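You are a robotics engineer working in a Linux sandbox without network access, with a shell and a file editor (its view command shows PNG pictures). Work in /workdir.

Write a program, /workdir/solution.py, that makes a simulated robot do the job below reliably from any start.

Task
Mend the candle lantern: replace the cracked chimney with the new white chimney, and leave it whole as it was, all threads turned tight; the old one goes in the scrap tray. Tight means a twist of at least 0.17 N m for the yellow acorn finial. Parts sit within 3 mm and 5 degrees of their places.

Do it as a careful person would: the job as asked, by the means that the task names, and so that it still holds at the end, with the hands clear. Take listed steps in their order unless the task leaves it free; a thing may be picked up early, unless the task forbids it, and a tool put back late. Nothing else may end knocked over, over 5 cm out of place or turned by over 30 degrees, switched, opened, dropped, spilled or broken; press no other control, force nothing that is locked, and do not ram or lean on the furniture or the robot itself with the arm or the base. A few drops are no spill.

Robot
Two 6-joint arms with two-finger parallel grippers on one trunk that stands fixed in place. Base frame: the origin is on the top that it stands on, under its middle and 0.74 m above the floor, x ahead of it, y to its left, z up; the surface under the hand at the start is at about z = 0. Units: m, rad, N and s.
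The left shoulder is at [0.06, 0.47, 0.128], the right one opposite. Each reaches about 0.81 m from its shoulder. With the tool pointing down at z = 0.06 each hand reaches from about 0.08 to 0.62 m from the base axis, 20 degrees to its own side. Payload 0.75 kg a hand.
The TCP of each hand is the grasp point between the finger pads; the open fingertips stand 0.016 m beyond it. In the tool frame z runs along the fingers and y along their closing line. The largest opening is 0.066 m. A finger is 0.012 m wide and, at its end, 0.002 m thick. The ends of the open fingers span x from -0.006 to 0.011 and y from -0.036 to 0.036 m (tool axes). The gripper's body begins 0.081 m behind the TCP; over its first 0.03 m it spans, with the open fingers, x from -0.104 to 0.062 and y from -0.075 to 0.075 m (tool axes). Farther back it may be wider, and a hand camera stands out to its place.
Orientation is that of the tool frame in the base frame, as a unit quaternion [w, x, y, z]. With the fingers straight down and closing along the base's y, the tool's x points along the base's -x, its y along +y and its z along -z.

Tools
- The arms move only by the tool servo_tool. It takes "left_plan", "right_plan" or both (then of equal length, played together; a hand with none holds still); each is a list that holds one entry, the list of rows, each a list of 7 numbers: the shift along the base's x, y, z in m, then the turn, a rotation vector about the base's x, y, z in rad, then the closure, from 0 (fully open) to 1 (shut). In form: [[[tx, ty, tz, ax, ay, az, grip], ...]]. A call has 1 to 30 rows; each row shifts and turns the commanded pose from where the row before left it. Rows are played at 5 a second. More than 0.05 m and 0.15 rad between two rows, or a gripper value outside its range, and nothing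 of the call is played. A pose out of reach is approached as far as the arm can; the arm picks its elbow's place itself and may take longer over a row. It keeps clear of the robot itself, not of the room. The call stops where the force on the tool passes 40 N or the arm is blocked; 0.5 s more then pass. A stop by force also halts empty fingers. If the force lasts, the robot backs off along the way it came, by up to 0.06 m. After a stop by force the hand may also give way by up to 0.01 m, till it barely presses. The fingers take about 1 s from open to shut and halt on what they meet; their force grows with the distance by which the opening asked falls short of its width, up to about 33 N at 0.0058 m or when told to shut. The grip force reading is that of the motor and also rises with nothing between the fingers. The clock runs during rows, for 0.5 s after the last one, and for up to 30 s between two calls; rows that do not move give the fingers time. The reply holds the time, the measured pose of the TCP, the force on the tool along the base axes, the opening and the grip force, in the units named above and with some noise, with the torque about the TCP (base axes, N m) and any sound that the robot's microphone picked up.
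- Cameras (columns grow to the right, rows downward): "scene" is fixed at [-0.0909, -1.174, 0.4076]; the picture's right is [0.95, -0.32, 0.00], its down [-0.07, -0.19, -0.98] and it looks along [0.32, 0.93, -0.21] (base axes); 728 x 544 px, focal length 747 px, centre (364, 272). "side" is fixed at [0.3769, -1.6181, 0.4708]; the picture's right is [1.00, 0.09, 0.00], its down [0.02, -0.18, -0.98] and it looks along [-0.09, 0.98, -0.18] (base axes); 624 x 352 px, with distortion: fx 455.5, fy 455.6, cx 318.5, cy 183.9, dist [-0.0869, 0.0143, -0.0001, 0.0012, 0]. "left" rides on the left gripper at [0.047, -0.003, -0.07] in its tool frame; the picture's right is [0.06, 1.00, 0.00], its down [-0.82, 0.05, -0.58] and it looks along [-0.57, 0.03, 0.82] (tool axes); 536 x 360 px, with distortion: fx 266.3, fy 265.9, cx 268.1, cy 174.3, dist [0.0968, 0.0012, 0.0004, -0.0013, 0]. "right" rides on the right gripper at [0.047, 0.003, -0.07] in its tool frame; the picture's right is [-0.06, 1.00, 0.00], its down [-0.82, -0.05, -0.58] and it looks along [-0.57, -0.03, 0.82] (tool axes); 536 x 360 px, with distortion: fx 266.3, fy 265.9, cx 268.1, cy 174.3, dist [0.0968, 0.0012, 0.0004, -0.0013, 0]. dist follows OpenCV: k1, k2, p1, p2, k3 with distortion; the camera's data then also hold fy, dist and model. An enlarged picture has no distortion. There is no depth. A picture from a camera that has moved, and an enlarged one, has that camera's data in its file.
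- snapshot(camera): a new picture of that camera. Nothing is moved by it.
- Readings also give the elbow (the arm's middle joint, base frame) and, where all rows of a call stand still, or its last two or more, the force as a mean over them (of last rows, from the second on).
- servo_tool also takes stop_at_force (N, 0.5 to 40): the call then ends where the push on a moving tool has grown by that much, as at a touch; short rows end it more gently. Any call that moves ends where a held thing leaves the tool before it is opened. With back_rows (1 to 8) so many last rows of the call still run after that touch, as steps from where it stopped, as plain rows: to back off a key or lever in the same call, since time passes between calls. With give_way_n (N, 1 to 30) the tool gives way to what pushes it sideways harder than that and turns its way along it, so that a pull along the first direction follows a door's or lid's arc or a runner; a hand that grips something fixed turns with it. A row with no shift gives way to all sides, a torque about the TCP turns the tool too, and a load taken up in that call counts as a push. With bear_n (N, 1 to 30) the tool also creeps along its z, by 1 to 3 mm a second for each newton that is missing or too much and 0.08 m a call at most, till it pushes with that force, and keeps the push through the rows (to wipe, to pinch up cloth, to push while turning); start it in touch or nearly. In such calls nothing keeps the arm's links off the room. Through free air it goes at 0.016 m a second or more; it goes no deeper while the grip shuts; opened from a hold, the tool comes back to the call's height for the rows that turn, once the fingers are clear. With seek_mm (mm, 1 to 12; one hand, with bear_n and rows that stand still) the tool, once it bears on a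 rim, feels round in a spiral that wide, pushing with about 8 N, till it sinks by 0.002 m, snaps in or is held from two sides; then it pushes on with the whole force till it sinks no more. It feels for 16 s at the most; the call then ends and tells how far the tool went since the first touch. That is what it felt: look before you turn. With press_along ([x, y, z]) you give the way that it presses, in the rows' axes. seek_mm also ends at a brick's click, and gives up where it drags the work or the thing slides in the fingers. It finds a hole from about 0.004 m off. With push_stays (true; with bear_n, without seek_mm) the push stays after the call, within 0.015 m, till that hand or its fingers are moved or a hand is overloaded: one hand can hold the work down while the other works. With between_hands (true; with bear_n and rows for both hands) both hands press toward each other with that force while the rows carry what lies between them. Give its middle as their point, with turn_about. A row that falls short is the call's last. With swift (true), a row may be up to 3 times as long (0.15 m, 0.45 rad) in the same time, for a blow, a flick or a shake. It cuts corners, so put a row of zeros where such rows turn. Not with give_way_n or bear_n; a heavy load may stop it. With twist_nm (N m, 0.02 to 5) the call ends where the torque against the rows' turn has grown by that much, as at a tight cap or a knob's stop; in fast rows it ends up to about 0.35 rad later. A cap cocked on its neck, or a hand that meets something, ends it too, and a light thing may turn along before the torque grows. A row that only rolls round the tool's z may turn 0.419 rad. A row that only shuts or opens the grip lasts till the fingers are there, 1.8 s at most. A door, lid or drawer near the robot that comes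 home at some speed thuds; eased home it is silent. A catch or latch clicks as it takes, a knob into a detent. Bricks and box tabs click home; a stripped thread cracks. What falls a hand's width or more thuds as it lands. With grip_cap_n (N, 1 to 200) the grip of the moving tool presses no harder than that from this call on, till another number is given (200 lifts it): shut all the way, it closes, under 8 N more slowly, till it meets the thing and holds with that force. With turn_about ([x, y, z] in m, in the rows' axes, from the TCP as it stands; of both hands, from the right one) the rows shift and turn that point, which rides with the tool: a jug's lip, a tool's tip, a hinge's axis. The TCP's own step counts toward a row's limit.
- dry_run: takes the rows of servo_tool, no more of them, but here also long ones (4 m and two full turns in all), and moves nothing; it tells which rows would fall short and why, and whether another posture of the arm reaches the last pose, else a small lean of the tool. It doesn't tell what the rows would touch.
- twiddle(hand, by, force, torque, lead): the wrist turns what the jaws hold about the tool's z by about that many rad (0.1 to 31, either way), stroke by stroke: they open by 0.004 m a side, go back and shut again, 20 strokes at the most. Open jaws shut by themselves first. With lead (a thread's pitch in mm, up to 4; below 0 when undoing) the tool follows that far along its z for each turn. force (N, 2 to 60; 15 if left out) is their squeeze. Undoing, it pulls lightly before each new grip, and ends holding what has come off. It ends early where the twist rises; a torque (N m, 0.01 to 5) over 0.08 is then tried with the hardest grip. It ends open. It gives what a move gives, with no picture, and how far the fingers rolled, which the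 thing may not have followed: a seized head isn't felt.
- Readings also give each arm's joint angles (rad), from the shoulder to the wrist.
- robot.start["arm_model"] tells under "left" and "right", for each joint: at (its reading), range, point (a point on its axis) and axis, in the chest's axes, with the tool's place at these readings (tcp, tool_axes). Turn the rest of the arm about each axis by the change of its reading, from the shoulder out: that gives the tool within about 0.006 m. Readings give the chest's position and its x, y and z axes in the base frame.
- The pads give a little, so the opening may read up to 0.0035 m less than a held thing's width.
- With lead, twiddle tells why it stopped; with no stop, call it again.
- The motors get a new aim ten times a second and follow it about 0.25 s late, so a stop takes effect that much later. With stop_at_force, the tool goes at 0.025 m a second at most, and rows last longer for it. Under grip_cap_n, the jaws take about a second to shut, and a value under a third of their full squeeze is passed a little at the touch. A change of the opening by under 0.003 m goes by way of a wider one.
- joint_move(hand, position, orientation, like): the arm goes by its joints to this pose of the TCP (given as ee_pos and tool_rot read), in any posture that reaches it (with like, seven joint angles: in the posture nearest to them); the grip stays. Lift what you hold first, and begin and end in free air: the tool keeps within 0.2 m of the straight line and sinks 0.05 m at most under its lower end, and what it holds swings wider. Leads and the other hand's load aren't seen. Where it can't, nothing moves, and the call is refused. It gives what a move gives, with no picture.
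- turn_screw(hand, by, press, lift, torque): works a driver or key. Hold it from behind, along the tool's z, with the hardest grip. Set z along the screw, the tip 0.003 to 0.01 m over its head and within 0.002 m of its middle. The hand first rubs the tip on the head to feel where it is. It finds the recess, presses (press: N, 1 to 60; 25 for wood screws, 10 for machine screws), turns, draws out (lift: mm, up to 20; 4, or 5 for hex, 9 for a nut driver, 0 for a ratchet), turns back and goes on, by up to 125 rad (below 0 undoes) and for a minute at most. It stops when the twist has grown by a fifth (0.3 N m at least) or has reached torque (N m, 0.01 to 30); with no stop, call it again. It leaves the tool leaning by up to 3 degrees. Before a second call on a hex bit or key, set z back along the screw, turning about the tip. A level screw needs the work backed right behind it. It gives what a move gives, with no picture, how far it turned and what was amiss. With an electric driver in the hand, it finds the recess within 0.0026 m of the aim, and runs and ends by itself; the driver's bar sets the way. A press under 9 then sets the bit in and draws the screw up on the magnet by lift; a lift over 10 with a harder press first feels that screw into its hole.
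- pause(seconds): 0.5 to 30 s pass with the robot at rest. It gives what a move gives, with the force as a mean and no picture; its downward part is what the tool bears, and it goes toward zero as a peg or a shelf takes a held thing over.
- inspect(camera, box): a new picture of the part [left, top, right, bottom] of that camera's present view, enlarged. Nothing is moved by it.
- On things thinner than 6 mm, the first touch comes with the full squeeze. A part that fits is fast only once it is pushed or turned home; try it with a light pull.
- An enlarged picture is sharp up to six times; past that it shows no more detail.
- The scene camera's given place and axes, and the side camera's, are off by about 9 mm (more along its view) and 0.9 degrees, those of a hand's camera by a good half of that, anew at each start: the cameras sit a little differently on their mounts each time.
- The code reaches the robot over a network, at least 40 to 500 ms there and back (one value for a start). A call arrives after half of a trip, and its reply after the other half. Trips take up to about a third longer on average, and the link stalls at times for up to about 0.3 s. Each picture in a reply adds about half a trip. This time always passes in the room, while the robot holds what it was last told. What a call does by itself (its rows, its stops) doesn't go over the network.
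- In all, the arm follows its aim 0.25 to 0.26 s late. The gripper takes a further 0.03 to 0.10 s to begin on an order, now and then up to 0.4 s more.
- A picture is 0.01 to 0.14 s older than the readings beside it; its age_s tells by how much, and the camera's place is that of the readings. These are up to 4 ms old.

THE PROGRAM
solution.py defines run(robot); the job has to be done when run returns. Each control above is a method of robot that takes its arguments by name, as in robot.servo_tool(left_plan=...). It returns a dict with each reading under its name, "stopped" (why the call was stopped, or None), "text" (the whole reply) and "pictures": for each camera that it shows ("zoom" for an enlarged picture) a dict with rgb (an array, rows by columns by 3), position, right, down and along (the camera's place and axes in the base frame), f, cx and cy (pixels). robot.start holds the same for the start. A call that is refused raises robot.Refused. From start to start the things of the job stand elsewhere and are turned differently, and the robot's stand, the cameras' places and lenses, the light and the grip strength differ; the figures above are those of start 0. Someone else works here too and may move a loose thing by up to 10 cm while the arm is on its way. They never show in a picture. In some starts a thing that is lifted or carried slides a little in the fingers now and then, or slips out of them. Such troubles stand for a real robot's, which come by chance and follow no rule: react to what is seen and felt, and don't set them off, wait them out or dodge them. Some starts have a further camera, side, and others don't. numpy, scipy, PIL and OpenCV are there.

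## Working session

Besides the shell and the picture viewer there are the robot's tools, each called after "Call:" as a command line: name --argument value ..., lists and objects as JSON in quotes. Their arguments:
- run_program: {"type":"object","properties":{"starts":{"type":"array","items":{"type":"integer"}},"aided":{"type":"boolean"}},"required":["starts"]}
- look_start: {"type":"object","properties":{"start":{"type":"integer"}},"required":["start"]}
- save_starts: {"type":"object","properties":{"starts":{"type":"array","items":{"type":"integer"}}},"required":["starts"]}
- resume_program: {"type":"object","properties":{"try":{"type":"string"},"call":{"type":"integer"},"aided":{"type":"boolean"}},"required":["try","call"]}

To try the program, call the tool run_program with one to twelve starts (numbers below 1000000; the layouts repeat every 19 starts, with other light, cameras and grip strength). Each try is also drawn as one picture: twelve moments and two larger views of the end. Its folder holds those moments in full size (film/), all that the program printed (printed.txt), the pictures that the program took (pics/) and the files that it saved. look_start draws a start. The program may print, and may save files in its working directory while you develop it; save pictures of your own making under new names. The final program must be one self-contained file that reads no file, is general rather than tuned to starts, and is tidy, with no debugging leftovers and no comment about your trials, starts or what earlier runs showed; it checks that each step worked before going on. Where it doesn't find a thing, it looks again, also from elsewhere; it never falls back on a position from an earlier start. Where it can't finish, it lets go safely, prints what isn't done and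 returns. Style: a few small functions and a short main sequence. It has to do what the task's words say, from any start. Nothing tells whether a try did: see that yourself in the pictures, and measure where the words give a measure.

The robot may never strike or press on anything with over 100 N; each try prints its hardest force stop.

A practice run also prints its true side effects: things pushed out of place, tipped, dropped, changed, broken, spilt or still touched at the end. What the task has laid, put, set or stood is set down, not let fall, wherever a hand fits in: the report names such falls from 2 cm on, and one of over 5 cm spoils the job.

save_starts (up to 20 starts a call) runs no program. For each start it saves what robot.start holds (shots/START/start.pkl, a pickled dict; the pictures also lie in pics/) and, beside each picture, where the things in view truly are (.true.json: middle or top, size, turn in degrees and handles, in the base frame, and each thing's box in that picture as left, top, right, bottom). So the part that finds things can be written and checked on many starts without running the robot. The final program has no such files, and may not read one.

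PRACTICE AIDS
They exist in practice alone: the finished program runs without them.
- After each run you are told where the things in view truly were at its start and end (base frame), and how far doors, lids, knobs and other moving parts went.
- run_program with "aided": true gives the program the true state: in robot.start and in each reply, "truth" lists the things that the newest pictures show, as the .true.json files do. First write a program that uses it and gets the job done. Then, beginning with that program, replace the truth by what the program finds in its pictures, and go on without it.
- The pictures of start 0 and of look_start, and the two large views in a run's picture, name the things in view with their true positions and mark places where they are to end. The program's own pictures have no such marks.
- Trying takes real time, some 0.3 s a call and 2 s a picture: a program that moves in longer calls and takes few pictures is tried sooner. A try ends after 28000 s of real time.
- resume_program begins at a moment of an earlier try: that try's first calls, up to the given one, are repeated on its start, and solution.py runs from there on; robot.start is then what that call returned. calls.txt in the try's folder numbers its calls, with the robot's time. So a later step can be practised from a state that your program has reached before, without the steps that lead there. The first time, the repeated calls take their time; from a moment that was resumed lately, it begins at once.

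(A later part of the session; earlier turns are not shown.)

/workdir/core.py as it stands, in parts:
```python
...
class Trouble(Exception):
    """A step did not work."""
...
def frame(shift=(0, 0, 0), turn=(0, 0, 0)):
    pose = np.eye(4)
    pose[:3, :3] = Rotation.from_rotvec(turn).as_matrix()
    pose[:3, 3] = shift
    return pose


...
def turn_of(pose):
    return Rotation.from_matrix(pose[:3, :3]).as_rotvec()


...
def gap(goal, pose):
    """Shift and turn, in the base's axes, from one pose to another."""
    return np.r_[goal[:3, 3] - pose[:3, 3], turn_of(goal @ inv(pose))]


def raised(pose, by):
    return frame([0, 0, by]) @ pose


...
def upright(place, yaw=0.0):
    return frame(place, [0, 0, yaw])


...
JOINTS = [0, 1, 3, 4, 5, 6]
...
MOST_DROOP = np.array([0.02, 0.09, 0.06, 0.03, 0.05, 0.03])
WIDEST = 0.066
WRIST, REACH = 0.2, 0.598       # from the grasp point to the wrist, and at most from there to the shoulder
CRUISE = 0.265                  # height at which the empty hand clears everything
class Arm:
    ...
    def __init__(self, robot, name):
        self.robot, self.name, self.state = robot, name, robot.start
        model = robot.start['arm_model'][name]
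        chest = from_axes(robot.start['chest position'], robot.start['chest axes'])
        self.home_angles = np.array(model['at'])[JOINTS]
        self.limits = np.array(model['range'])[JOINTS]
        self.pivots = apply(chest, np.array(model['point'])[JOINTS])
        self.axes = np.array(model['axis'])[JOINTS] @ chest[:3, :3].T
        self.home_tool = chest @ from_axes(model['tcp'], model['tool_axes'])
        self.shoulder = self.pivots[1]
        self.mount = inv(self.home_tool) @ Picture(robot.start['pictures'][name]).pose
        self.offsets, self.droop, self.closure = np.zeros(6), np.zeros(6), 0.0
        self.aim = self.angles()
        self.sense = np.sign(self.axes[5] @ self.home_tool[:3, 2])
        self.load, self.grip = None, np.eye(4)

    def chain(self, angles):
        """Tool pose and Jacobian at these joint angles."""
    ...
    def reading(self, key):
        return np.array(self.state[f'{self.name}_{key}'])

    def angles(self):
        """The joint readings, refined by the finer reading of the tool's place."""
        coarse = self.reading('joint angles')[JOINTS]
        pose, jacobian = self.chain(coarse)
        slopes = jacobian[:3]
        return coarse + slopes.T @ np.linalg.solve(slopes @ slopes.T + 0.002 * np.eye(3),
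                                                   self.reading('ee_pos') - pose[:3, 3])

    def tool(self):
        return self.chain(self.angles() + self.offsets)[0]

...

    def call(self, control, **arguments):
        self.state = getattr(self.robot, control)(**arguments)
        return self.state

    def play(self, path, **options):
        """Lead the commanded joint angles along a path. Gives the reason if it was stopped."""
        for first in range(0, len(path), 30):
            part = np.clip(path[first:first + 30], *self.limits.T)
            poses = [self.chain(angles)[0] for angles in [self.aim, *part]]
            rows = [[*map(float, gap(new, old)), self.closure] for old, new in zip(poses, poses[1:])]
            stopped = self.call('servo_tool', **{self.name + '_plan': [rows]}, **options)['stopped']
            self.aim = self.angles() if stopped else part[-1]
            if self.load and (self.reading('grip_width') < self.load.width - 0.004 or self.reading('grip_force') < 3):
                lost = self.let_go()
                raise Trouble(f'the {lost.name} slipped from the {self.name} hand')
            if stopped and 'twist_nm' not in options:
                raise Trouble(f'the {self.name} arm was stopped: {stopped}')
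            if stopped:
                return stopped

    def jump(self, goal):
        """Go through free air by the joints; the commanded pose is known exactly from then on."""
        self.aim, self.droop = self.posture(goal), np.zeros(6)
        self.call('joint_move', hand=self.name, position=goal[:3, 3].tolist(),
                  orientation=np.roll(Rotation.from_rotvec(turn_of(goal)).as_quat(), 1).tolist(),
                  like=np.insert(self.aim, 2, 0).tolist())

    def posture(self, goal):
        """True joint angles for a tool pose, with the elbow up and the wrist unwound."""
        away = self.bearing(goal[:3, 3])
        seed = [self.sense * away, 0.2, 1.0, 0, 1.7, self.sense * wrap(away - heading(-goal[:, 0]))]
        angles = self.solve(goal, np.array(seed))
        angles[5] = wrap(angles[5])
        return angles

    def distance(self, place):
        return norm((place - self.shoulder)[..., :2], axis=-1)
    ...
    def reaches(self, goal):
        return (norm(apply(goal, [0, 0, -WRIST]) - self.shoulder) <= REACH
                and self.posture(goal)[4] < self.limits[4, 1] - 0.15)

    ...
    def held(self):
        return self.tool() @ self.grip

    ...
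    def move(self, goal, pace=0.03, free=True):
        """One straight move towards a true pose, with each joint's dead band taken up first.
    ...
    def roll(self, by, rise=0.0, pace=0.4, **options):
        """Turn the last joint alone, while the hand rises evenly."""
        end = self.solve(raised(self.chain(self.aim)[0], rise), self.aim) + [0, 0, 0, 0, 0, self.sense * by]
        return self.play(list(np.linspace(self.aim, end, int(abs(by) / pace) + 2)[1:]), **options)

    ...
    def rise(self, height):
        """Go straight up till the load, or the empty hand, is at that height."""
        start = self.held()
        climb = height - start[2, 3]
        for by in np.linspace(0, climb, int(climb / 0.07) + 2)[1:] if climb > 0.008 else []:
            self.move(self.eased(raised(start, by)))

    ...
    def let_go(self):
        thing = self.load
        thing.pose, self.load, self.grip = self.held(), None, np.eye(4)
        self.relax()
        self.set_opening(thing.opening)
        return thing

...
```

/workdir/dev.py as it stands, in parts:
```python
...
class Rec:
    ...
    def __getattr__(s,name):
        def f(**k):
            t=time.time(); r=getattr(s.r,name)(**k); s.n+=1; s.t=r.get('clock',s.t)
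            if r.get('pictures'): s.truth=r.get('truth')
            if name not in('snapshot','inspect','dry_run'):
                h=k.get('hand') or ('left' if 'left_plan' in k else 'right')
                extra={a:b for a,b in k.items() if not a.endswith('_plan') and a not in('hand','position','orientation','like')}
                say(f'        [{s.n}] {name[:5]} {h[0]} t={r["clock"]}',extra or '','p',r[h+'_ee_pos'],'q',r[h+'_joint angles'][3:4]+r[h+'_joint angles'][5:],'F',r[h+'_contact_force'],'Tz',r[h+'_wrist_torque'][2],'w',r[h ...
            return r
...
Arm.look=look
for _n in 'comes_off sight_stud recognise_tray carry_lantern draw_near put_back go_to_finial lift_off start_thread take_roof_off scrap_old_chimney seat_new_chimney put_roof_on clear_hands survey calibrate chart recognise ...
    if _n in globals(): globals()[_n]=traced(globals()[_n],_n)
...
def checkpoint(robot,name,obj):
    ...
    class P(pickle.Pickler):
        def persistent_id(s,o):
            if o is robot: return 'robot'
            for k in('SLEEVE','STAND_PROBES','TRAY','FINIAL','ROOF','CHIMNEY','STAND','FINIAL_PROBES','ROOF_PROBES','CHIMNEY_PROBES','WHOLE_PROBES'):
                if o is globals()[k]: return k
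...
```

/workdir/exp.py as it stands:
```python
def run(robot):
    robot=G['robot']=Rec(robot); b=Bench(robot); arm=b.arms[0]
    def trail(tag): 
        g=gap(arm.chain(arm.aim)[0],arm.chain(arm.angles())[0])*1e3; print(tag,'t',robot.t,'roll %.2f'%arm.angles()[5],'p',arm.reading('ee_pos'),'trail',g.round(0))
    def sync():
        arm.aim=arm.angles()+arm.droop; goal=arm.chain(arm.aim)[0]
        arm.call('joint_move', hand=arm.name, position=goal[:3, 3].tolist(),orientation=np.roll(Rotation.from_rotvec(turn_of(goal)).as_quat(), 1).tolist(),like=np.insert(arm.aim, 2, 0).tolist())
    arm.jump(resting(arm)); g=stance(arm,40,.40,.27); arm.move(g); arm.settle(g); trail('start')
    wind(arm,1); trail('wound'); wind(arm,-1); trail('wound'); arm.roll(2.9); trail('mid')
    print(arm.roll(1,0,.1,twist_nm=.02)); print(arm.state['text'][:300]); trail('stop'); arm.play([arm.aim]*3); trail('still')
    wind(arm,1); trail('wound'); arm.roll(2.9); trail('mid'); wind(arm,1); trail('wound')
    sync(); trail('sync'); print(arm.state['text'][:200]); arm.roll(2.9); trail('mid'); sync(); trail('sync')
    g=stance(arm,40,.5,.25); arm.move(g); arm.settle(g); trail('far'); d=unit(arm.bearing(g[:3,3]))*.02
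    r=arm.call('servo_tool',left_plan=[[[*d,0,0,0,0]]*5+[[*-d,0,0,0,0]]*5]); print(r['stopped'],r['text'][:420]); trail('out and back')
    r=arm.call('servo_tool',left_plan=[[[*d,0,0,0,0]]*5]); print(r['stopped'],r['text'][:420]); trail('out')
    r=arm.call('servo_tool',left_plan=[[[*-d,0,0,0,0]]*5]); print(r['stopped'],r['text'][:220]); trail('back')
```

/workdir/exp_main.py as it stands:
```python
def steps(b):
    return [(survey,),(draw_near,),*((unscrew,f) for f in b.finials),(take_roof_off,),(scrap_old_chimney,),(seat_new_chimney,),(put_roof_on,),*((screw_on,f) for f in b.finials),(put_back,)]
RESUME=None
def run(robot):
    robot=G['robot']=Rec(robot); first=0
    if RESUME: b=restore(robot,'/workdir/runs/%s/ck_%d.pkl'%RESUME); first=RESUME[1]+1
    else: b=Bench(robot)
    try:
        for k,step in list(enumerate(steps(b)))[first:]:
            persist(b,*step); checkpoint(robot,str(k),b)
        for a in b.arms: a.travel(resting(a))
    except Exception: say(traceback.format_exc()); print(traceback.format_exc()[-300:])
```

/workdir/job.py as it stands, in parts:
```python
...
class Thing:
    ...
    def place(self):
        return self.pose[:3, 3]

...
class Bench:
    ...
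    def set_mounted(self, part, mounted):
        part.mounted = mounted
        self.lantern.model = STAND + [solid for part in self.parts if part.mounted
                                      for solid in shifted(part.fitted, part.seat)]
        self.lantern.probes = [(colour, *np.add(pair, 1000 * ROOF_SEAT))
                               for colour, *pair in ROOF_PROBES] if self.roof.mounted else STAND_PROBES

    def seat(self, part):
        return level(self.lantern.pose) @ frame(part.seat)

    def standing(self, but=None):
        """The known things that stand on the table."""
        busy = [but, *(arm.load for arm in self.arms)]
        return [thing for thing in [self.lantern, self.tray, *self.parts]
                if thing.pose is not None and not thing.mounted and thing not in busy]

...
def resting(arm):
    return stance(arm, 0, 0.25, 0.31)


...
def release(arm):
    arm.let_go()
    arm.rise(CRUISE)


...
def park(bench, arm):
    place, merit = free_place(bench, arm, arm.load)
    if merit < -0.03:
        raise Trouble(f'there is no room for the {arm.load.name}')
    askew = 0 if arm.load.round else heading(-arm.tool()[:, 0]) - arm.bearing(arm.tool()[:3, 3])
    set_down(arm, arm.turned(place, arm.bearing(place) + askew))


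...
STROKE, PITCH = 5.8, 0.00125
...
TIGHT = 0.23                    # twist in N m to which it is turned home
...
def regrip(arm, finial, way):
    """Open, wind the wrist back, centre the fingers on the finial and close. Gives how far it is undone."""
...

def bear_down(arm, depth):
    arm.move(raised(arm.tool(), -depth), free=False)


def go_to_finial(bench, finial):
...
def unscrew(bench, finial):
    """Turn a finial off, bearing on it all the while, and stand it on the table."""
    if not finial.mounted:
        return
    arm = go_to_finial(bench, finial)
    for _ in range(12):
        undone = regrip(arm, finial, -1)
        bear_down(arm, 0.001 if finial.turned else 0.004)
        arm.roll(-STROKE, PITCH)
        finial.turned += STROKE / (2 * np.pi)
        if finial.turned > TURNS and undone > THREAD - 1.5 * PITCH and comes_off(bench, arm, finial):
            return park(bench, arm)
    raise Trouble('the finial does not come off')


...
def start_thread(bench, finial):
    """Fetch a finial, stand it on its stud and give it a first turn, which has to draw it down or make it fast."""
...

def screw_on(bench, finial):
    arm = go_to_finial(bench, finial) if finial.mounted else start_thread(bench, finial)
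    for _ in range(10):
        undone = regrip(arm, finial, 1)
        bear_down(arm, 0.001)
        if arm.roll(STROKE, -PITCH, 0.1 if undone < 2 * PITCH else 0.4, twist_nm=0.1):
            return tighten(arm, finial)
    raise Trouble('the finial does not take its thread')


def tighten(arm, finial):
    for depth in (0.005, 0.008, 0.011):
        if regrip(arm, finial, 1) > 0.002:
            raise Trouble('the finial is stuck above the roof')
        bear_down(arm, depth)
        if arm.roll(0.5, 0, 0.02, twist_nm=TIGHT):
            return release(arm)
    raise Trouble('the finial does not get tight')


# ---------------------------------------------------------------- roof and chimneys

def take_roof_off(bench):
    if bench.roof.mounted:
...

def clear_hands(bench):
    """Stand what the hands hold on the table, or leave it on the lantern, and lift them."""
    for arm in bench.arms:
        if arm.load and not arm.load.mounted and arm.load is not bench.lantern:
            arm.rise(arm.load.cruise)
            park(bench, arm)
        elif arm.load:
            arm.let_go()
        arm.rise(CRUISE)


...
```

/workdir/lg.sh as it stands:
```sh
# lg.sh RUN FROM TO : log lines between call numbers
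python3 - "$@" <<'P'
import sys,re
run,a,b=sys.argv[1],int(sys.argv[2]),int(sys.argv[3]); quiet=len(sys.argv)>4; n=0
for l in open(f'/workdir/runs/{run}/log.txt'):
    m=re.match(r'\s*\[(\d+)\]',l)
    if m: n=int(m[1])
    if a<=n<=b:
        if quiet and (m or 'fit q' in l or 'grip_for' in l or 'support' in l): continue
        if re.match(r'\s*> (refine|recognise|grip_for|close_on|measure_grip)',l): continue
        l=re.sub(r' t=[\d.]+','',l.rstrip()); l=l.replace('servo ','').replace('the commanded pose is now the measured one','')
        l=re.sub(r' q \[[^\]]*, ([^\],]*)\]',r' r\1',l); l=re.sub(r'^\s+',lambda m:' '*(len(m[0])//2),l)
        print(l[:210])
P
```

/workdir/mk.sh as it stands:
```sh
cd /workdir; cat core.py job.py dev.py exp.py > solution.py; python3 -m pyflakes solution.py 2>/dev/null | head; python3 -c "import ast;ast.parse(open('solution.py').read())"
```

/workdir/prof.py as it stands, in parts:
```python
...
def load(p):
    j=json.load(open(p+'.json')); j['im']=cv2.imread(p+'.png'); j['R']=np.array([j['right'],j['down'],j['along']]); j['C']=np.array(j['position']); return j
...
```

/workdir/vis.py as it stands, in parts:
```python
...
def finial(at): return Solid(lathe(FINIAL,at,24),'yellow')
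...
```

```bash
cd /workdir && sh lg.sh 030_start15 182 212 | cut -c1-130 | grep -v -E "fit q|regrip"; python3 - <<'P'
import numpy as np
np.set_printoptions(precision=0,suppress=True,linewidth=220)
a=np.loadtxt('runs/030_start15/plays.txt')
for r in a[(a[:,0]>=190)&(a[:,0]<=206)]: print(int(r[0]),'q',(r[9:15]*1e3)[[1,2,4]],'aim-q',((r[3:9]-r[9:15])*1e3)[[1,2,4]],'droop',(r[15:21]*1e3)[[1,2,4]],'tau',(r[21:27]*100)[[1,2,4]])
P
```

```text
    [182] l  p [0.2296, 0.0091, 0.1853] r2.869 F [1.2, -3.3, -1.4] Tz 0.02 w 0.0366 0.0
   settle True 2 [ 0.  -0.1  0.5 -2.3  1.1  0.7]
    [183] l  p [0.2299, 0.0089, 0.1855] r2.864 F [1.7, -7.1, 0.1] Tz -0.03 w 0.0236 32.7
    [184] l  p [0.2299, 0.0089, 0.1855] r2.864 F [0.3, 1.6, 0.6] Tz -0.08 w 0.0234 32.6
    [185] l {'twist_nm': 0.1} p [0.2296, 0.011, 0.1845] r-2.932 F [-1.9, 6.1, 0.3] Tz 0.03 w 0.0234 32.9
    [186] l  p [0.2297, 0.011, 0.1844] r-2.936 F [0.8, -1.4, 0.0] Tz 0.02 w 0.0234 33.0
    [187] l  p [0.2295, 0.0115, 0.1846] r-2.936 F [-1.3, 2.5, -2.1] Tz 0.01 w 0.0364 0.0
    [188] l  p [0.2295, 0.0119, 0.1842] r2.861 F [-0.4, 1.3, -2.1] Tz -0.02 w 0.0364 0.1
  < refine  p[233.6  12.9 165.6] tilt[-0. -0.] yaw166.2 TRUE [0.229, 0.013] z0.164 tilt0 yaw168.0
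    [190] l  p [0.2289, 0.0113, 0.1844] r2.869 F [-2.4, 5.6, -3.8] Tz -0.01 w 0.0364 0.0
   settle True 1 [ 0.8 -0.6  0.1  3.3  3.2  1.9]
    [191] l  p [0.2299, 0.0116, 0.1859] r2.869 F [-3.1, 9.9, 0.6] Tz -0.02 w 0.0236 32.7
    [192] l  p [0.2299, 0.0116, 0.1859] r2.864 F [2.4, -5.5, 1.4] Tz 0.0 w 0.0234 32.8
    [193] l {'twist_nm': 0.1} p [0.2295, 0.0135, 0.1851] r-2.93 F [-0.4, 2.1, -0.4] Tz 0.03 w 0.0235 33.1
    [194] l  p [0.2296, 0.0136, 0.185] r-2.934 F [-1.0, 1.3, -1.4] Tz 0.04 w 0.0235 33.1
    [195] l  p [0.2293, 0.0137, 0.1864] r-2.934 F [0.1, 2.4, -2.0] Tz -0.07 w 0.0365 0.0
    [196] l  p [0.2284, 0.0133, 0.1852] r2.866 F [-1.8, 4.0, -4.6] Tz -0.01 w 0.0365 0.0
  < refine  p[233.4  14.9 164. ] tilt[-0. -0.] yaw-166.0 TRUE [0.229, 0.015] z0.163 tilt0 yaw-161.0
    [198] l  p [0.2296, 0.0125, 0.1856] r2.868 F [-3.5, 8.6, -3.2] Tz 0.0 w 0.0365 0.1
    [199] l  p [0.2299, 0.0126, 0.1813] r2.866 F [1.2, -4.5, 2.1] Tz -0.01 w 0.0365 0.1
   settle True 2 [-0.3  0.2  1.7  3.2 -0.9  1.9]
    [200] l  p [0.2299, 0.0138, 0.1815] r2.866 F [-2.3, 8.4, 0.4] Tz -0.01 w 0.0235 32.5
    [201] l  p [0.2299, 0.014, 0.1815] r2.866 F [2.1, -8.8, 6.8] Tz 0.0 w 0.0236 33.0
    [202] l {'twist_nm': 0.1} p [0.23, 0.0138, 0.181] r-0.126 F [2.1, -8.3, 6.5] Tz 0.07 w 0.0236 33.1
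    [203] l {'twist_nm': 0.1} p [0.2292, 0.0154, 0.1806] r-2.925 F [0.2, 2.2, -0.3] Tz 0.08 w 0.0236 33.2
    [204] l  p [0.229, 0.0161, 0.1807] r-2.929 F [-1.6, 4.9, -2.7] Tz -0.04 w 0.0236 33.5
    [205] l  p [0.2289, 0.0164, 0.1821] r-2.929 F [-1.6, 4.6, -1.9] Tz 0.0 w 0.0362 0.1
    [206] l  p [0.2292, 0.0163, 0.1828] r2.866 F [-2.3, 5.4, -3.8] Tz -0.02 w 0.0362 0.1
  < refine  p[232.8  18.8 163.3] tilt[-0. -0.] yaw-137.5 TRUE [0.228, 0.019] z0.162 tilt0 yaw-131.0
   settle True 0 [ -0.1   0.4  -0.5 -10.6  -2.1   3.8]
    [208] l  p [0.2291, 0.0162, 0.1829] r2.871 F [-0.2, 3.5, -0.5] Tz -0.01 w 0.0234 33.2
    [209] l  p [0.2291, 0.0162, 0.1829] r2.871 F [1.0, -5.7, 1.0] Tz -0.02 w 0.0234 32.9
    [210] l {'twist_nm': 0.1} p [0.2293, 0.0173, 0.1824] r-0.119 F [1.2, -2.8, 0.5] Tz 0.06 w 0.0234 33.2
    [211] l {'twist_nm': 0.1} p [0.229, 0.0182, 0.1824] r-2.918 F [-0.5, -0.2, 0.6] Tz 0.08 w 0.0234 33.4
    [212] l  p [0.2284, 0.0198, 0.1828] r-2.915 F [-4.0, 9.1, -7.0] Tz 0.01 w 0.0234 33.1
190 q [ 471. 1047. 1623.] aim-q [ -6. -13.  -6.] droop [-23.   5. -19.] tau [132. 206. 102.]
191 q [ 473. 1040. 1630.] aim-q [ -7.  -6. -13.] droop [-19.  -2. -13.] tau [-110.  150.  186.]
192 q [ 473. 1040. 1630.] aim-q [-21.   7. -20.] droop [-19.  -2. -13.] tau [ -19. -136. -105.]
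193 q [ 463. 1059. 1620.] aim-q [-11.  -6. -14.] droop [-19.  -2. -13.] tau [29. 72. 63.]
194 q [ 463. 1059. 1620.] aim-q [-19.  -3. -13.] droop [-19.  -2. -13.] tau [58. 70. 30.]
195 q [ 463. 1054. 1625.] aim-q [-19.   2. -19.] droop [-19.  -2. -13.] tau [83. 99. 43.]
196 q [ 463. 1059. 1620.] aim-q [-18.  -3. -14.] droop [-19.  -2. -13.] tau [182. 202.  70.]
198 q [ 468. 1049. 1625.] aim-q [ -7.  -2. -15.] droop [-19.  -2. -13.] tau [ 85. 249. 168.]
199 q [ 468. 1063. 1612.] aim-q [-7. -1. -9.] droop [-18.   1. -15.] tau [ -62. -135.  -77.]
200 q [ 468. 1062. 1619.] aim-q [ -7.   0. -15.] droop [-17.  -3. -10.] tau [-87. 129. 152.]
201 q [ 466. 1065. 1616.] aim-q [-16.   3. -14.] droop [-17.  -3. -10.] tau [-258. -348. -154.]
203 q [ 464. 1071. 1617.] aim-q [-14.   1. -19.] droop [-17.  -3. -10.] tau [26. 69. 62.]
204 q [ 464. 1072. 1621.] aim-q [-17.  -4. -13.] droop [-17.  -3. -10.] tau [ 85. 159.  83.]
205 q [ 464. 1066. 1627.] aim-q [-17.   2. -20.] droop [-17.  -3. -10.] tau [ 48. 130.  79.]
206 q [ 464. 1065. 1628.] aim-q [-17.   3. -20.] droop [-17.  -3. -10.] tau [136. 206.  99.]
```

```bash
cd /workdir && python3 - <<'P'
c=open('core.py').read()
a=c.index("    def call(self, control"); b=c.index("    def posture(self, goal)")
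c=c[:a]+'''    def call(self, control, **arguments):
        try:
            self.state = getattr(self.robot, control)(**arguments)
        except self.robot.Refused as refusal:
            raise Trouble(f'the {self.name} arm refused a move: {refusal}')
        return self.state

    def play(self, path, **options):
        """Lead the commanded joint angles along a path. True if it ended on the twist asked for."""
        for first in range(0, len(path), 30):
            part = np.clip(path[first:first + 30], *self.limits.T)
            poses = [self.chain(angles)[0] for angles in [self.aim, *part]]
            rows = [[*map(float, gap(new, old)), self.closure] for old, new in zip(poses, poses[1:])]
            reply = self.call('servo_tool', **{self.name + '_plan': [rows]}, **options)
            stopped = reply['stopped'] or ('out of reach' in reply['text'] and 'out of reach')
            self.aim = part[-1]
            if stopped:
                self.restart(self.angles() + self.droop)
            if self.load and (self.reading('grip_width') < self.load.width - 0.004 or self.reading('grip_force') < 3):
                lost = self.let_go()
                raise Trouble(f'the {lost.name} slipped from the {self.name} hand')
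            if stopped and 'torque grew' not in stopped:
                raise Trouble(f'the {self.name} arm did not get through a move: {stopped}')
            if stopped:
                return True
        return False

    def restart(self, angles):
        """Go to these angles by the joints; the commanded pose is known exactly from then on."""
        self.aim = np.clip(angles, *self.limits.T)
        goal = self.chain(self.aim)[0]
        self.call('joint_move', hand=self.name, position=goal[:3, 3].tolist(),
                  orientation=np.roll(Rotation.from_rotvec(turn_of(goal)).as_quat(), 1).tolist(),
                  like=np.insert(self.aim, 2, 0).tolist())

'''+c[b:]
c=c.replace("""        self.limits = np.array(model['range'])[JOINTS]
""","""        self.limits = np.array(model['range'])[JOINTS] + MARGINS
""")
c=c.replace("""WIDEST = 0.066
""","""MARGINS = np.array([[0, 0], [0, 0], [0.29, 0], [0, 0], [0, -0.04], [0.02, -0.02]])     # kept from the joints' ends
WIDEST = 0.066
""",1)
c=c.replace("self.limits[4, 1] - 0.15)","self.limits[4, 1] - 0.11)")
open('core.py','w').write(c)
j=open('job.py').read()
j=j.replace("arm.jump(resting(arm))","arm.restart(arm.posture(resting(arm)))")
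j=j.replace('''def bear_down(arm, depth):
    arm.move(raised(arm.tool(), -depth), free=False)
''','''def bear_down(arm, depth, anchor):
    """Press on the finial so that the lantern does not turn along, and check its creep from the anchor."""
    back = np.clip(anchor - arm.held()[:3, 3], -0.002, 0.002)
    arm.move(frame([*back[:2], -depth]) @ arm.tool(), free=False)
''')
j=j.replace('''    arm = go_to_finial(bench, finial)
    for _ in range(12):
        undone = regrip(arm, finial, -1)
        bear_down(arm, 0.001 if finial.turned else 0.004)
''','''    arm = go_to_finial(bench, finial)
    anchor = finial.place
    for _ in range(12):
        undone = regrip(arm, finial, -1)
        bear_down(arm, 0.001 if finial.turned else 0.006, anchor)
''')
a=j.index("def screw_on"); b=j.index("# ---------------------------------------------------------------- roof and chimneys")
j=j[:a]+'''def screw_on(bench, finial):
    arm = go_to_finial(bench, finial) if finial.mounted else start_thread(bench, finial)
    anchor = finial.place if arm.load is None else arm.held()[:3, 3]
    for _ in range(10):
        undone = regrip(arm, finial, 1)
        last = undone < 2 * PITCH
        bear_down(arm, 0.004 if last else 0.001, anchor)
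        if arm.roll(STROKE, -PITCH, 0.1 if last else 0.4, twist_nm=0.1):
            return tighten(arm, finial, anchor)
    raise Trouble('the finial does not take its thread')


def tighten(arm, finial, anchor):
    for depth in (0.009, 0.012, 0.015):
        if regrip(arm, finial, 1) > 0.002:
            raise Trouble('the finial is stuck above the roof')
        bear_down(arm, depth, anchor)
        if arm.roll(0.5, 0, 0.02, twist_nm=TIGHT):
            return release(arm)
    raise Trouble('the finial does not get tight')


'''+j[b:]
a=j.index("def clear_hands")
j=j[:a]+'''def note_fall(bench, part):
    """A part that was lost in the air is looked for below: in its seat, or on the table."""
    if norm((part.place - bench.seat(part)[:3, 3])[:2]) < 0.02:
        bench.set_mounted(part, True)
    else:
        part.pose = upright(part.place * [1, 1, 0], part.yaw)


def clear_hands(bench):
    """Stand what the hands hold on the table, or leave it on the lantern, and lift them."""
    for arm in bench.arms:
        if arm.load in bench.parts and not arm.load.mounted:
            with suppress(Trouble):
                arm.rise(arm.load.cruise)
                park(bench, arm)
        if arm.load:
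            arm.let_go()
        with suppress(Trouble):
            arm.rise(CRUISE)
    for part in bench.standing():
        if part in bench.parts and part.place[2] > 0.012:
            note_fall(bench, part)


'''+j[j.index("def persist"):]
open('job.py','w').write(j)
d=open('dev.py').read()
d=d.replace("('STOP '+r['stopped']) if r['stopped'] else ''","('STOP '+r['stopped']) if r['stopped'] else ('STOP '+r['text'][r['text'].index('out of reach'):][:150] if 'out of reach' in r['text'] else '')")
d=d.replace("""            if r.get('pictures'): s.truth=r.get('truth')
""","""            if r.get('pictures'):
                s.truth=r.get('truth')
                with open('truth.txt','a') as ft: print(s.n,s.t,[(t['name'],t['centre'],t['tilt'],t['yaw']) for t in s.truth or [] if 'centre' in t],file=ft)
""")
d=d.replace("'comes_off ","'note_fall comes_off ")
open('dev.py','w').write(d)
P
cp exp_main.py exp.py; sh mk.sh
```

```text
(no output)
```

Call:
run_program --starts '[15,8,3,0]' --aided true

```text
start 15: the program ran to its end; ended at 1435 s after 729 calls; force stops 0; side effects: none; picture: runs/032_start15/film.png
truly, at the start (base frame, m): black candle lantern middle [0.155, 0.0, 0.084], turned -88.0 degrees; white chimney middle [0.143, -0.165, 0.062], turned -74.0 degrees; round lantern roof middle [0.155, 0.0, 0.189], turned -88.0 degrees; yellow acorn finial middle [0.217, 0.002, 0.175], turned -88.0 degrees; yellow acorn finial middle [0.123, 0.052, 0.175], turned -88.0 degrees; yellow acorn finial middle [0.126, -0.055, 0.175], turned -88.0 degrees; cracked chimney middle [0.155, 0.0, 0.086], turned -88.0 degrees; scrap tray top [0.275, -0.29, 0.004], turned -90.0 degrees; finished sample sheep middle [0.515, 0.42, 0.097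], turned -102.0 degrees; woolly sheep body middle [0.355, 0.595, 0.03], turned -90.0 degrees; black dowel leg middle [0.251, 0.564, 0.048], turned -90.0 degrees; red drilled plinth middle [0.285, 0.4, 0.02], turned -90.0 degrees; scrap tray middle [0.275, -0.29, 0.015], turned -90.0 degrees; black dowel leg middle [0.251, 0.616, 0.048], turned -90.0 degrees; black dowel leg middle [0.199, 0.564, 0.048], turned -90.0 degrees; leaflet middle [0.512, -0.055, 0.133], turned -103.0 degrees
truly, at the end (base frame, m): black candle lantern middle [0.152, 0.001, 0.084], turned -87.0 degrees; white chimney middle [0.152, 0.0, 0.086], turned -73.0 degrees; round lantern roof middle [0.153, 0.0, 0.189], turned -87.0 degrees; yellow acorn finial middle [0.214, 0.004, 0.175], turned 50.0 degrees; yellow acorn finial middle [0.118, 0.053, 0.175], turned 58.0 degrees; yellow acorn finial middle [0.124, -0.055, 0.175], turned 70.0 degrees; cracked chimney middle [0.274, -0.289, 0.066], turned -110.0 degrees; scrap tray top [0.275, -0.29, 0.004], turned -90.0 degrees; black dowel leg middle [0.251, 0.564, 0.048], turned -90.0 degrees; black dowel leg middle [0.199, 0.564, 0.048], turned -90.0 degrees; red drilled plinth middle [0.285, 0.4, 0.02], turned -90.0 degrees; black dowel leg middle [0.251, 0.616, 0.048], turned -90.0 degrees; woolly sheep body middle [0.355, 0.595, 0.03], turned -90.0 degrees; black dowel leg middle [0.199, 0.616, 0.048], turned -90.0 degrees; finished sample sheep middle [0.515, 0.42, 0.097], turned -102.0 degrees; scrap tray middle [0.275, -0.29, 0.015], turned -90.0 degrees

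start 8: the program ran to its end; ended at 1486 s after 767 calls; force stops 0; side effects: none; picture: runs/032_start8/film.png
truly, at the start (base frame, m): black candle lantern middle [0.287, 0.051, 0.084], turned -91.0 degrees; white chimney middle [0.244, -0.145, 0.062], turned 176.0 degrees; round lantern roof middle [0.287, 0.051, 0.189], turned -91.0 degrees; yellow acorn finial middle [0.349, 0.05, 0.175], turned -91.0 degrees; yellow acorn finial middle [0.256, 0.105, 0.175], turned -91.0 degrees; yellow acorn finial middle [0.255, -0.002, 0.175], turned -91.0 degrees; cracked chimney middle [0.287, 0.051, 0.086], turned -91.0 degrees; scrap tray top [0.275, -0.29, 0.004], turned -90.0 degrees; wooden crow middle [0.3, 0.224, 0.041], turned -90.0 degrees; black sheep head middle [0.21, 0.242, 0.041], turned -90.0 degrees; leaflet middle [0.546, -0.166, 0.133], turned -99.0 degrees; scrap tray middle [0.275, -0.29, 0.015], turned -90.0 degrees; red drilled plinth middle [0.285, 0.4, 0.02], turned -90.0 degrees
truly, at the end (base frame, m): black candle lantern middle [0.293, 0.057, 0.084], turned -92.0 degrees; white chimney middle [0.294, 0.058, 0.086], turned -180.0 degrees; round lantern roof middle [0.293, 0.057, 0.189], turned -92.0 degrees; yellow acorn finial middle [0.355, 0.055, 0.175], turned -87.0 degrees; yellow acorn finial middle [0.264, 0.112, 0.175], turned 49.0 degrees; yellow acorn finial middle [0.261, 0.005, 0.175], turned 59.0 degrees; cracked chimney middle [0.275, -0.289, 0.066], turned -107.0 degrees; scrap tray top [0.275, -0.29, 0.004], turned -90.0 degrees; black dowel leg middle [0.251, 0.564, 0.048], turned -90.0 degrees; black dowel leg middle [0.199, 0.564, 0.048], turned -90.0 degrees; red drilled plinth middle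 [0.285, 0.4, 0.02], turned -90.0 degrees; black dowel leg middle [0.251, 0.616, 0.048], turned -90.0 degrees; woolly sheep body middle [0.355, 0.595, 0.03], turned -90.0 degrees; black dowel leg middle [0.199, 0.616, 0.048], turned -90.0 degrees; finished sample sheep middle [0.515, 0.42, 0.097], turned -102.0 degrees; scrap tray middle [0.275, -0.29, 0.015], turned -90.0 degrees

start 3: the program ran to its end; ended at 931 s after 441 calls; force stops 0; side effects: none; picture: runs/032_start3/film.png
truly, at the start (base frame, m): black candle lantern middle [0.224, 0.008, 0.084], turned -80.0 degrees; white chimney middle [0.38, 0.114, 0.062], turned 176.0 degrees; round lantern roof middle [0.224, 0.008, 0.189], turned -80.0 degrees; yellow acorn finial middle [0.285, 0.02, 0.175], turned -80.0 degrees; yellow acorn finial middle [0.184, 0.056, 0.175], turned -80.0 degrees; yellow acorn finial middle [0.203, -0.05, 0.175], turned -80.0 degrees; cracked chimney middle [0.224, 0.008, 0.086], turned -80.0 degrees; scrap tray top [0.325, -0.29, 0.004], turned -90.0 degrees; black dowel leg middle [0.301, 0.564, 0.048], turned -90.0 degrees; red drilled plinth middle [0.335, 0.4, 0.02], turned -90.0 degrees; woolly sheep body middle [0.405, 0.595, 0.03], turned -90.0 degrees; finished sample sheep middle [0.565, 0.42, 0.097], turned -102.0 degrees; black dowel leg middle [0.301, 0.616, 0.048], turned -90.0 degrees; black dowel leg middle [0.249, 0.564, 0.048], turned -90.0 degrees; scrap tray middle [0.325, -0.29, 0.015], turned -90.0 degrees; black dowel leg middle [0.249, 0.616, 0.048], turned -90.0 degrees
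truly, at the end (base frame, m): black candle lantern middle [0.225, 0.007, 0.084], turned -80.0 degrees; white chimney middle [0.378, -0.041, 0.028], turned 15.0 degrees; round lantern roof middle [0.067, 0.157, 0.039], turned -98.0 degrees; yellow acorn finial middle [0.181, 0.255, 0.016], turned -76.0 degrees; yellow acorn finial middle [0.176, 0.207, 0.016], turned -81.0 degrees; yellow acorn finial middle [0.099, -0.161, 0.016], turned -81.0 degrees; cracked chimney middle [0.325, -0.29, 0.066], turned -114.0 degrees; scrap tray top [0.325, -0.29, 0.004], turned -90.0 degrees; black sheep head middle [0.26, 0.242, 0.041], turned -90.0 degrees; wooden crow middle [0.35, 0.224, 0.041], turned -90.0 degrees; red drilled plinth middle [0.335, 0.4, 0.02], turned -90.0 degrees; scrap tray middle [0.325, -0.29, 0.015], turned -90.0 degrees; black dowel leg middle [0.301, 0.564, 0.048], turned -90.0 degrees; black dowel leg middle [0.249, 0.564, 0.048], turned -90.0 degrees; finished sample sheep middle [0.565, 0.42, 0.097], turned -102.0 degrees; leaflet middle [0.593, 0.033, 0.133], turned -87.0 degrees
seat_new_chimney: the white chimney does not go into its seat
seat_new_chimney: the white chimney is not to be seen
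seat_new_chimney: the white chimney is not to be seen
seat_new_chimney: the white chimney is not to be seen
seat_new_chimney: the white chimney is not to be seen

    ~~~~~~^^^^^^^^^^^^^^^^^^^^^^^^^^^^^^^^^^^^^^^^^^^^^^^^^^^^^
  File "solution.py", line 1292, in g
    try: r=f(*a,**k)
           ~^^^^^^^^
  File "solution.py", line 851, in locate
    raise Trouble(f'the {thing.name} is not to be seen')
<run_path>.Trouble: the white chimney is not to be seen

start 0: the program ran to its end; ended at 1481 s after 775 calls; force stops 0; side effects: none; picture: runs/032_start0/film.png
truly, at the start (base frame, m): black candle lantern middle [0.345, 0.047, 0.084], turned -99.0 degrees; white chimney middle [0.312, -0.142, 0.062], turned -135.0 degrees; round lantern roof middle [0.345, 0.047, 0.189], turned -99.0 degrees; yellow acorn finial middle [0.406, 0.037, 0.175], turned -99.0 degrees; yellow acorn finial middle [0.323, 0.105, 0.175], turned -99.0 degrees; yellow acorn finial middle [0.306, -0.001, 0.175], turned -99.0 degrees; cracked chimney middle [0.345, 0.047, 0.086], turned -99.0 degrees; scrap tray top [0.275, -0.29, 0.004], turned -90.0 degrees; wooden crow middle [0.3, 0.224, 0.041], turned -90.0 degrees; black sheep head middle [0.21, 0.242, 0.041], turned -90.0 degrees; scrap tray middle [0.275, -0.29, 0.015], turned -90.0 degrees; leaflet middle [0.583, -0.06, 0.133], turned -90.0 degrees; red drilled plinth middle [0.285, 0.4, 0.02], turned -90.0 degrees
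truly, at the end (base frame, m): black candle lantern middle [0.343, 0.047, 0.084], turned -99.0 degrees; white chimney middle [0.344, 0.048, 0.086], turned -123.0 degrees; round lantern roof middle [0.344, 0.047, 0.189], turned -99.0 degrees; yellow acorn finial middle [0.404, 0.037, 0.175], turned 56.0 degrees; yellow acorn finial middle [0.321, 0.105, 0.175], turned 58.0 degrees; yellow acorn finial middle [0.304, -0.001, 0.175], turned 48.0 degrees; cracked chimney middle [0.277, -0.288, 0.066], turned -107.0 degrees; scrap tray top [0.275, -0.29, 0.004], turned -90.0 degrees; black dowel leg middle [0.251, 0.564, 0.048], turned -90.0 degrees; red drilled plinth middle [0.285, 0.4, 0.02], turned -90.0 degrees; black dowel leg middle [0.199, 0.564, 0.048], turned -90.0 degrees; black dowel leg middle [0.251, 0.616, 0.048], turned -90.0 degrees; woolly sheep body middle [0.355, 0.595, 0.03], turned -90.0 degrees; finished sample sheep middle [0.515, 0.42, 0.097], turned -102.0 degrees; scrap tray middle [0.275, -0.29, 0.015], turned -90.0 degrees; wooden crow middle [0.3, 0.224, 0.041], turned -90.0 degrees
```

```bash
cd /workdir; grep CHECKPOINT runs/032_start8/log.txt | tr '\n' ' '; for r in 032_start8 032_start15 032_start0; do grep -E "twist_nm': 0.23|TROUBLE" runs/$r/log.txt | cut -c1-190; done;  sh lg.sh 032_start8 490 560 | grep -E "refine|twist|lower|tighten" | cut -c1-200 | head -30
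```

```text
CHECKPOINT 0 37 CHECKPOINT 1 37 CHECKPOINT 2 126 CHECKPOINT 3 206 CHECKPOINT 4 292 CHECKPOINT 5 328 CHECKPOINT 6 365 CHECKPOINT 7 405 CHECKPOINT 8 453 CHECKPOINT 9 564 CHECKPOINT 10 659 CHECKPOINT 11 764 CHECKPOINT 12 764         [559] servo l t=1080.5 {'twist_nm': 0.23} p [0.3588, 0.0603, 0.1845] q [0.908, 1.677, 2.635] F [2.1, -2.6, 3.1] Tz -0.16 w 0.0233 33.3 STOP stopped in row 9 (left hand): the torque g
        [654] servo l t=1265.4 {'twist_nm': 0.23} p [0.2679, 0.1165, 0.1839] q [1.492, 1.471, 2.506] F [-0.8, -0.3, 0.1] Tz -0.06 w 0.0234 33.5 STOP stopped in row 16 (left hand): the torque
        [759] servo r t=1465.1 {'twist_nm': 0.23} p [0.259, 0.0116, 0.1812] q [0.873, 1.644, -2.709] F [-2.0, -3.7, -0.4] Tz -0.01 w 0.0231 32.9 STOP stopped in row 12 (right hand): the torq
        [515] servo l t=1005.4 {'twist_nm': 0.23} p [0.2186, 0.007, 0.1785] q [1.091, 1.574, 2.758] F [-0.9, 3.8, 0.5] Tz -0.13 w 0.0239 32.7 STOP stopped in row 9 (left hand): the torque gr
        [627] servo l t=1224.3 {'twist_nm': 0.23} p [0.1203, 0.0494, 0.1773] q [1.45, 1.459, 2.63] F [0.2, -0.5, 0.9] Tz -0.03 w 0.0232 32.6 STOP stopped in row 15 (left hand): the torque gr
        [721] servo r t=1413.9 {'twist_nm': 0.23} p [0.1278, -0.0547, 0.1795] q [1.475, 1.445, -2.642] F [0.2, 3.7, 5.1] Tz -0.01 w 0.0233 32.7 STOP stopped in row 16 (right hand): the torqu
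        [550] servo l t=1058.5 {'twist_nm': 0.23} p [0.3793, 0.0753, 0.1822] q [0.944, 1.637, 2.646] F [-4.4, 6.3, -0.6] Tz -0.02 w 0.0232 33.1 STOP stopped in row 17 (left hand): the torque
        [642] servo l t=1233.0 {'twist_nm': 0.23} p [0.2977, 0.1424, 0.1821] q [1.532, 1.443, 2.695] F [-0.9, -0.6, 0.5] Tz -0.01 w 0.0233 32.5 STOP stopped in row 14 (left hand): the torque
        [744] servo l t=1420.1 {'twist_nm': 0.23} p [0.2792, 0.0342, 0.1823] q [1.087, 1.587, 2.688] F [0.5, -0.9, 2.9] Tz 0.04 w 0.0234 33.1 STOP stopped in row 15 (left hand): the torque g
  < lower 0.0080
    [491] l {'twist_nm': 0.1} p [0.3561, 0.0621, 0.1907] r-3.028 F [-4.9, 8.8, -5.9] Tz 0.03 w 0.0237 33.2
  < refine  p[355.7  53.1 166.9] tilt[-0. -0.] yaw105.5 TRUE [0.354, 0.057] z0.167 tilt0 yaw95.0
    [501] l {'twist_nm': 0.1} p [0.3596, 0.0622, 0.1914] r-3.033 F [-2.0, 1.8, -0.1] Tz 0.03 w 0.0232 33.1
  < refine  p[358.   54.6 166.3] tilt[-0. -0.] yaw134.3 TRUE [0.357, 0.058] z0.166 tilt0 yaw125.0
    [512] l {'twist_nm': 0.1} p [0.3597, 0.063, 0.1892] r-3.028 F [-0.6, 1.6, 0.0] Tz 0.01 w 0.0234 32.6
  < refine  p[357.6  55.1 164.9] tilt[-0. -0.] yaw162.7 TRUE [0.356, 0.059] z0.165 tilt0 yaw154.0
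    [522] l {'twist_nm': 0.1} p [0.3604, 0.0629, 0.1899] r-3.028 F [-0.7, 3.7, 0.5] Tz 0.03 w 0.0233 33.0
  < refine  p[358.3  55.7 163.7] tilt[-0. -0.] yaw-168.7 TRUE [0.357, 0.059] z0.163 tilt0 yaw-176.0
    [530] l {'twist_nm': 0.1} p [0.3604, 0.0628, 0.1847] r-3.025 F [2.3, -2.0, 6.4] Tz 0.0 w 0.0233 33.1
  < refine  p[359.   54.7 162.8] tilt[-0. -0.] yaw-140.3 TRUE [0.358, 0.059] z0.162 tilt0 yaw-145.0
    [539] l {'twist_nm': 0.1} p [0.3586, 0.0631, 0.1888] r-3.028 F [-5.0, 7.3, -4.1] Tz 0.06 w 0.0233 32.4
  < refine  p[358.4  54.7 161.6] tilt[-0. -0.] yaw-112.0 TRUE [0.357, 0.059] z0.161 tilt0 yaw-116.0
    [547] l {'twist_nm': 0.1} p [0.3588, 0.0636, 0.1859] r-0.229 F [-1.2, 4.2, -0.9] Tz 0.04 w 0.0231 33.2
    [548] l {'twist_nm': 0.1} p [0.3581, 0.0626, 0.185] r-2.932 F [6.2, -7.4, 6.5] Tz -0.13 w 0.0231 33.3 STOP stopped in row 28 (left hand): the torque grew by the amount asked; 
 > tighten left finial [355.8  53.7 166.6] n=549
   < refine  p[356.4  54.5 160.4] tilt[-0. -0.] yaw-78.4 TRUE [0.355, 0.058] z0.16 tilt0 yaw-79.0
    [559] l {'twist_nm': 0.23} p [0.3588, 0.0603, 0.1845] r2.635 F [2.1, -2.6, 3.1] Tz -0.16 w 0.0233 33.3 STOP stopped in row 9 (left hand): the torque grew by the amount asked; 
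```

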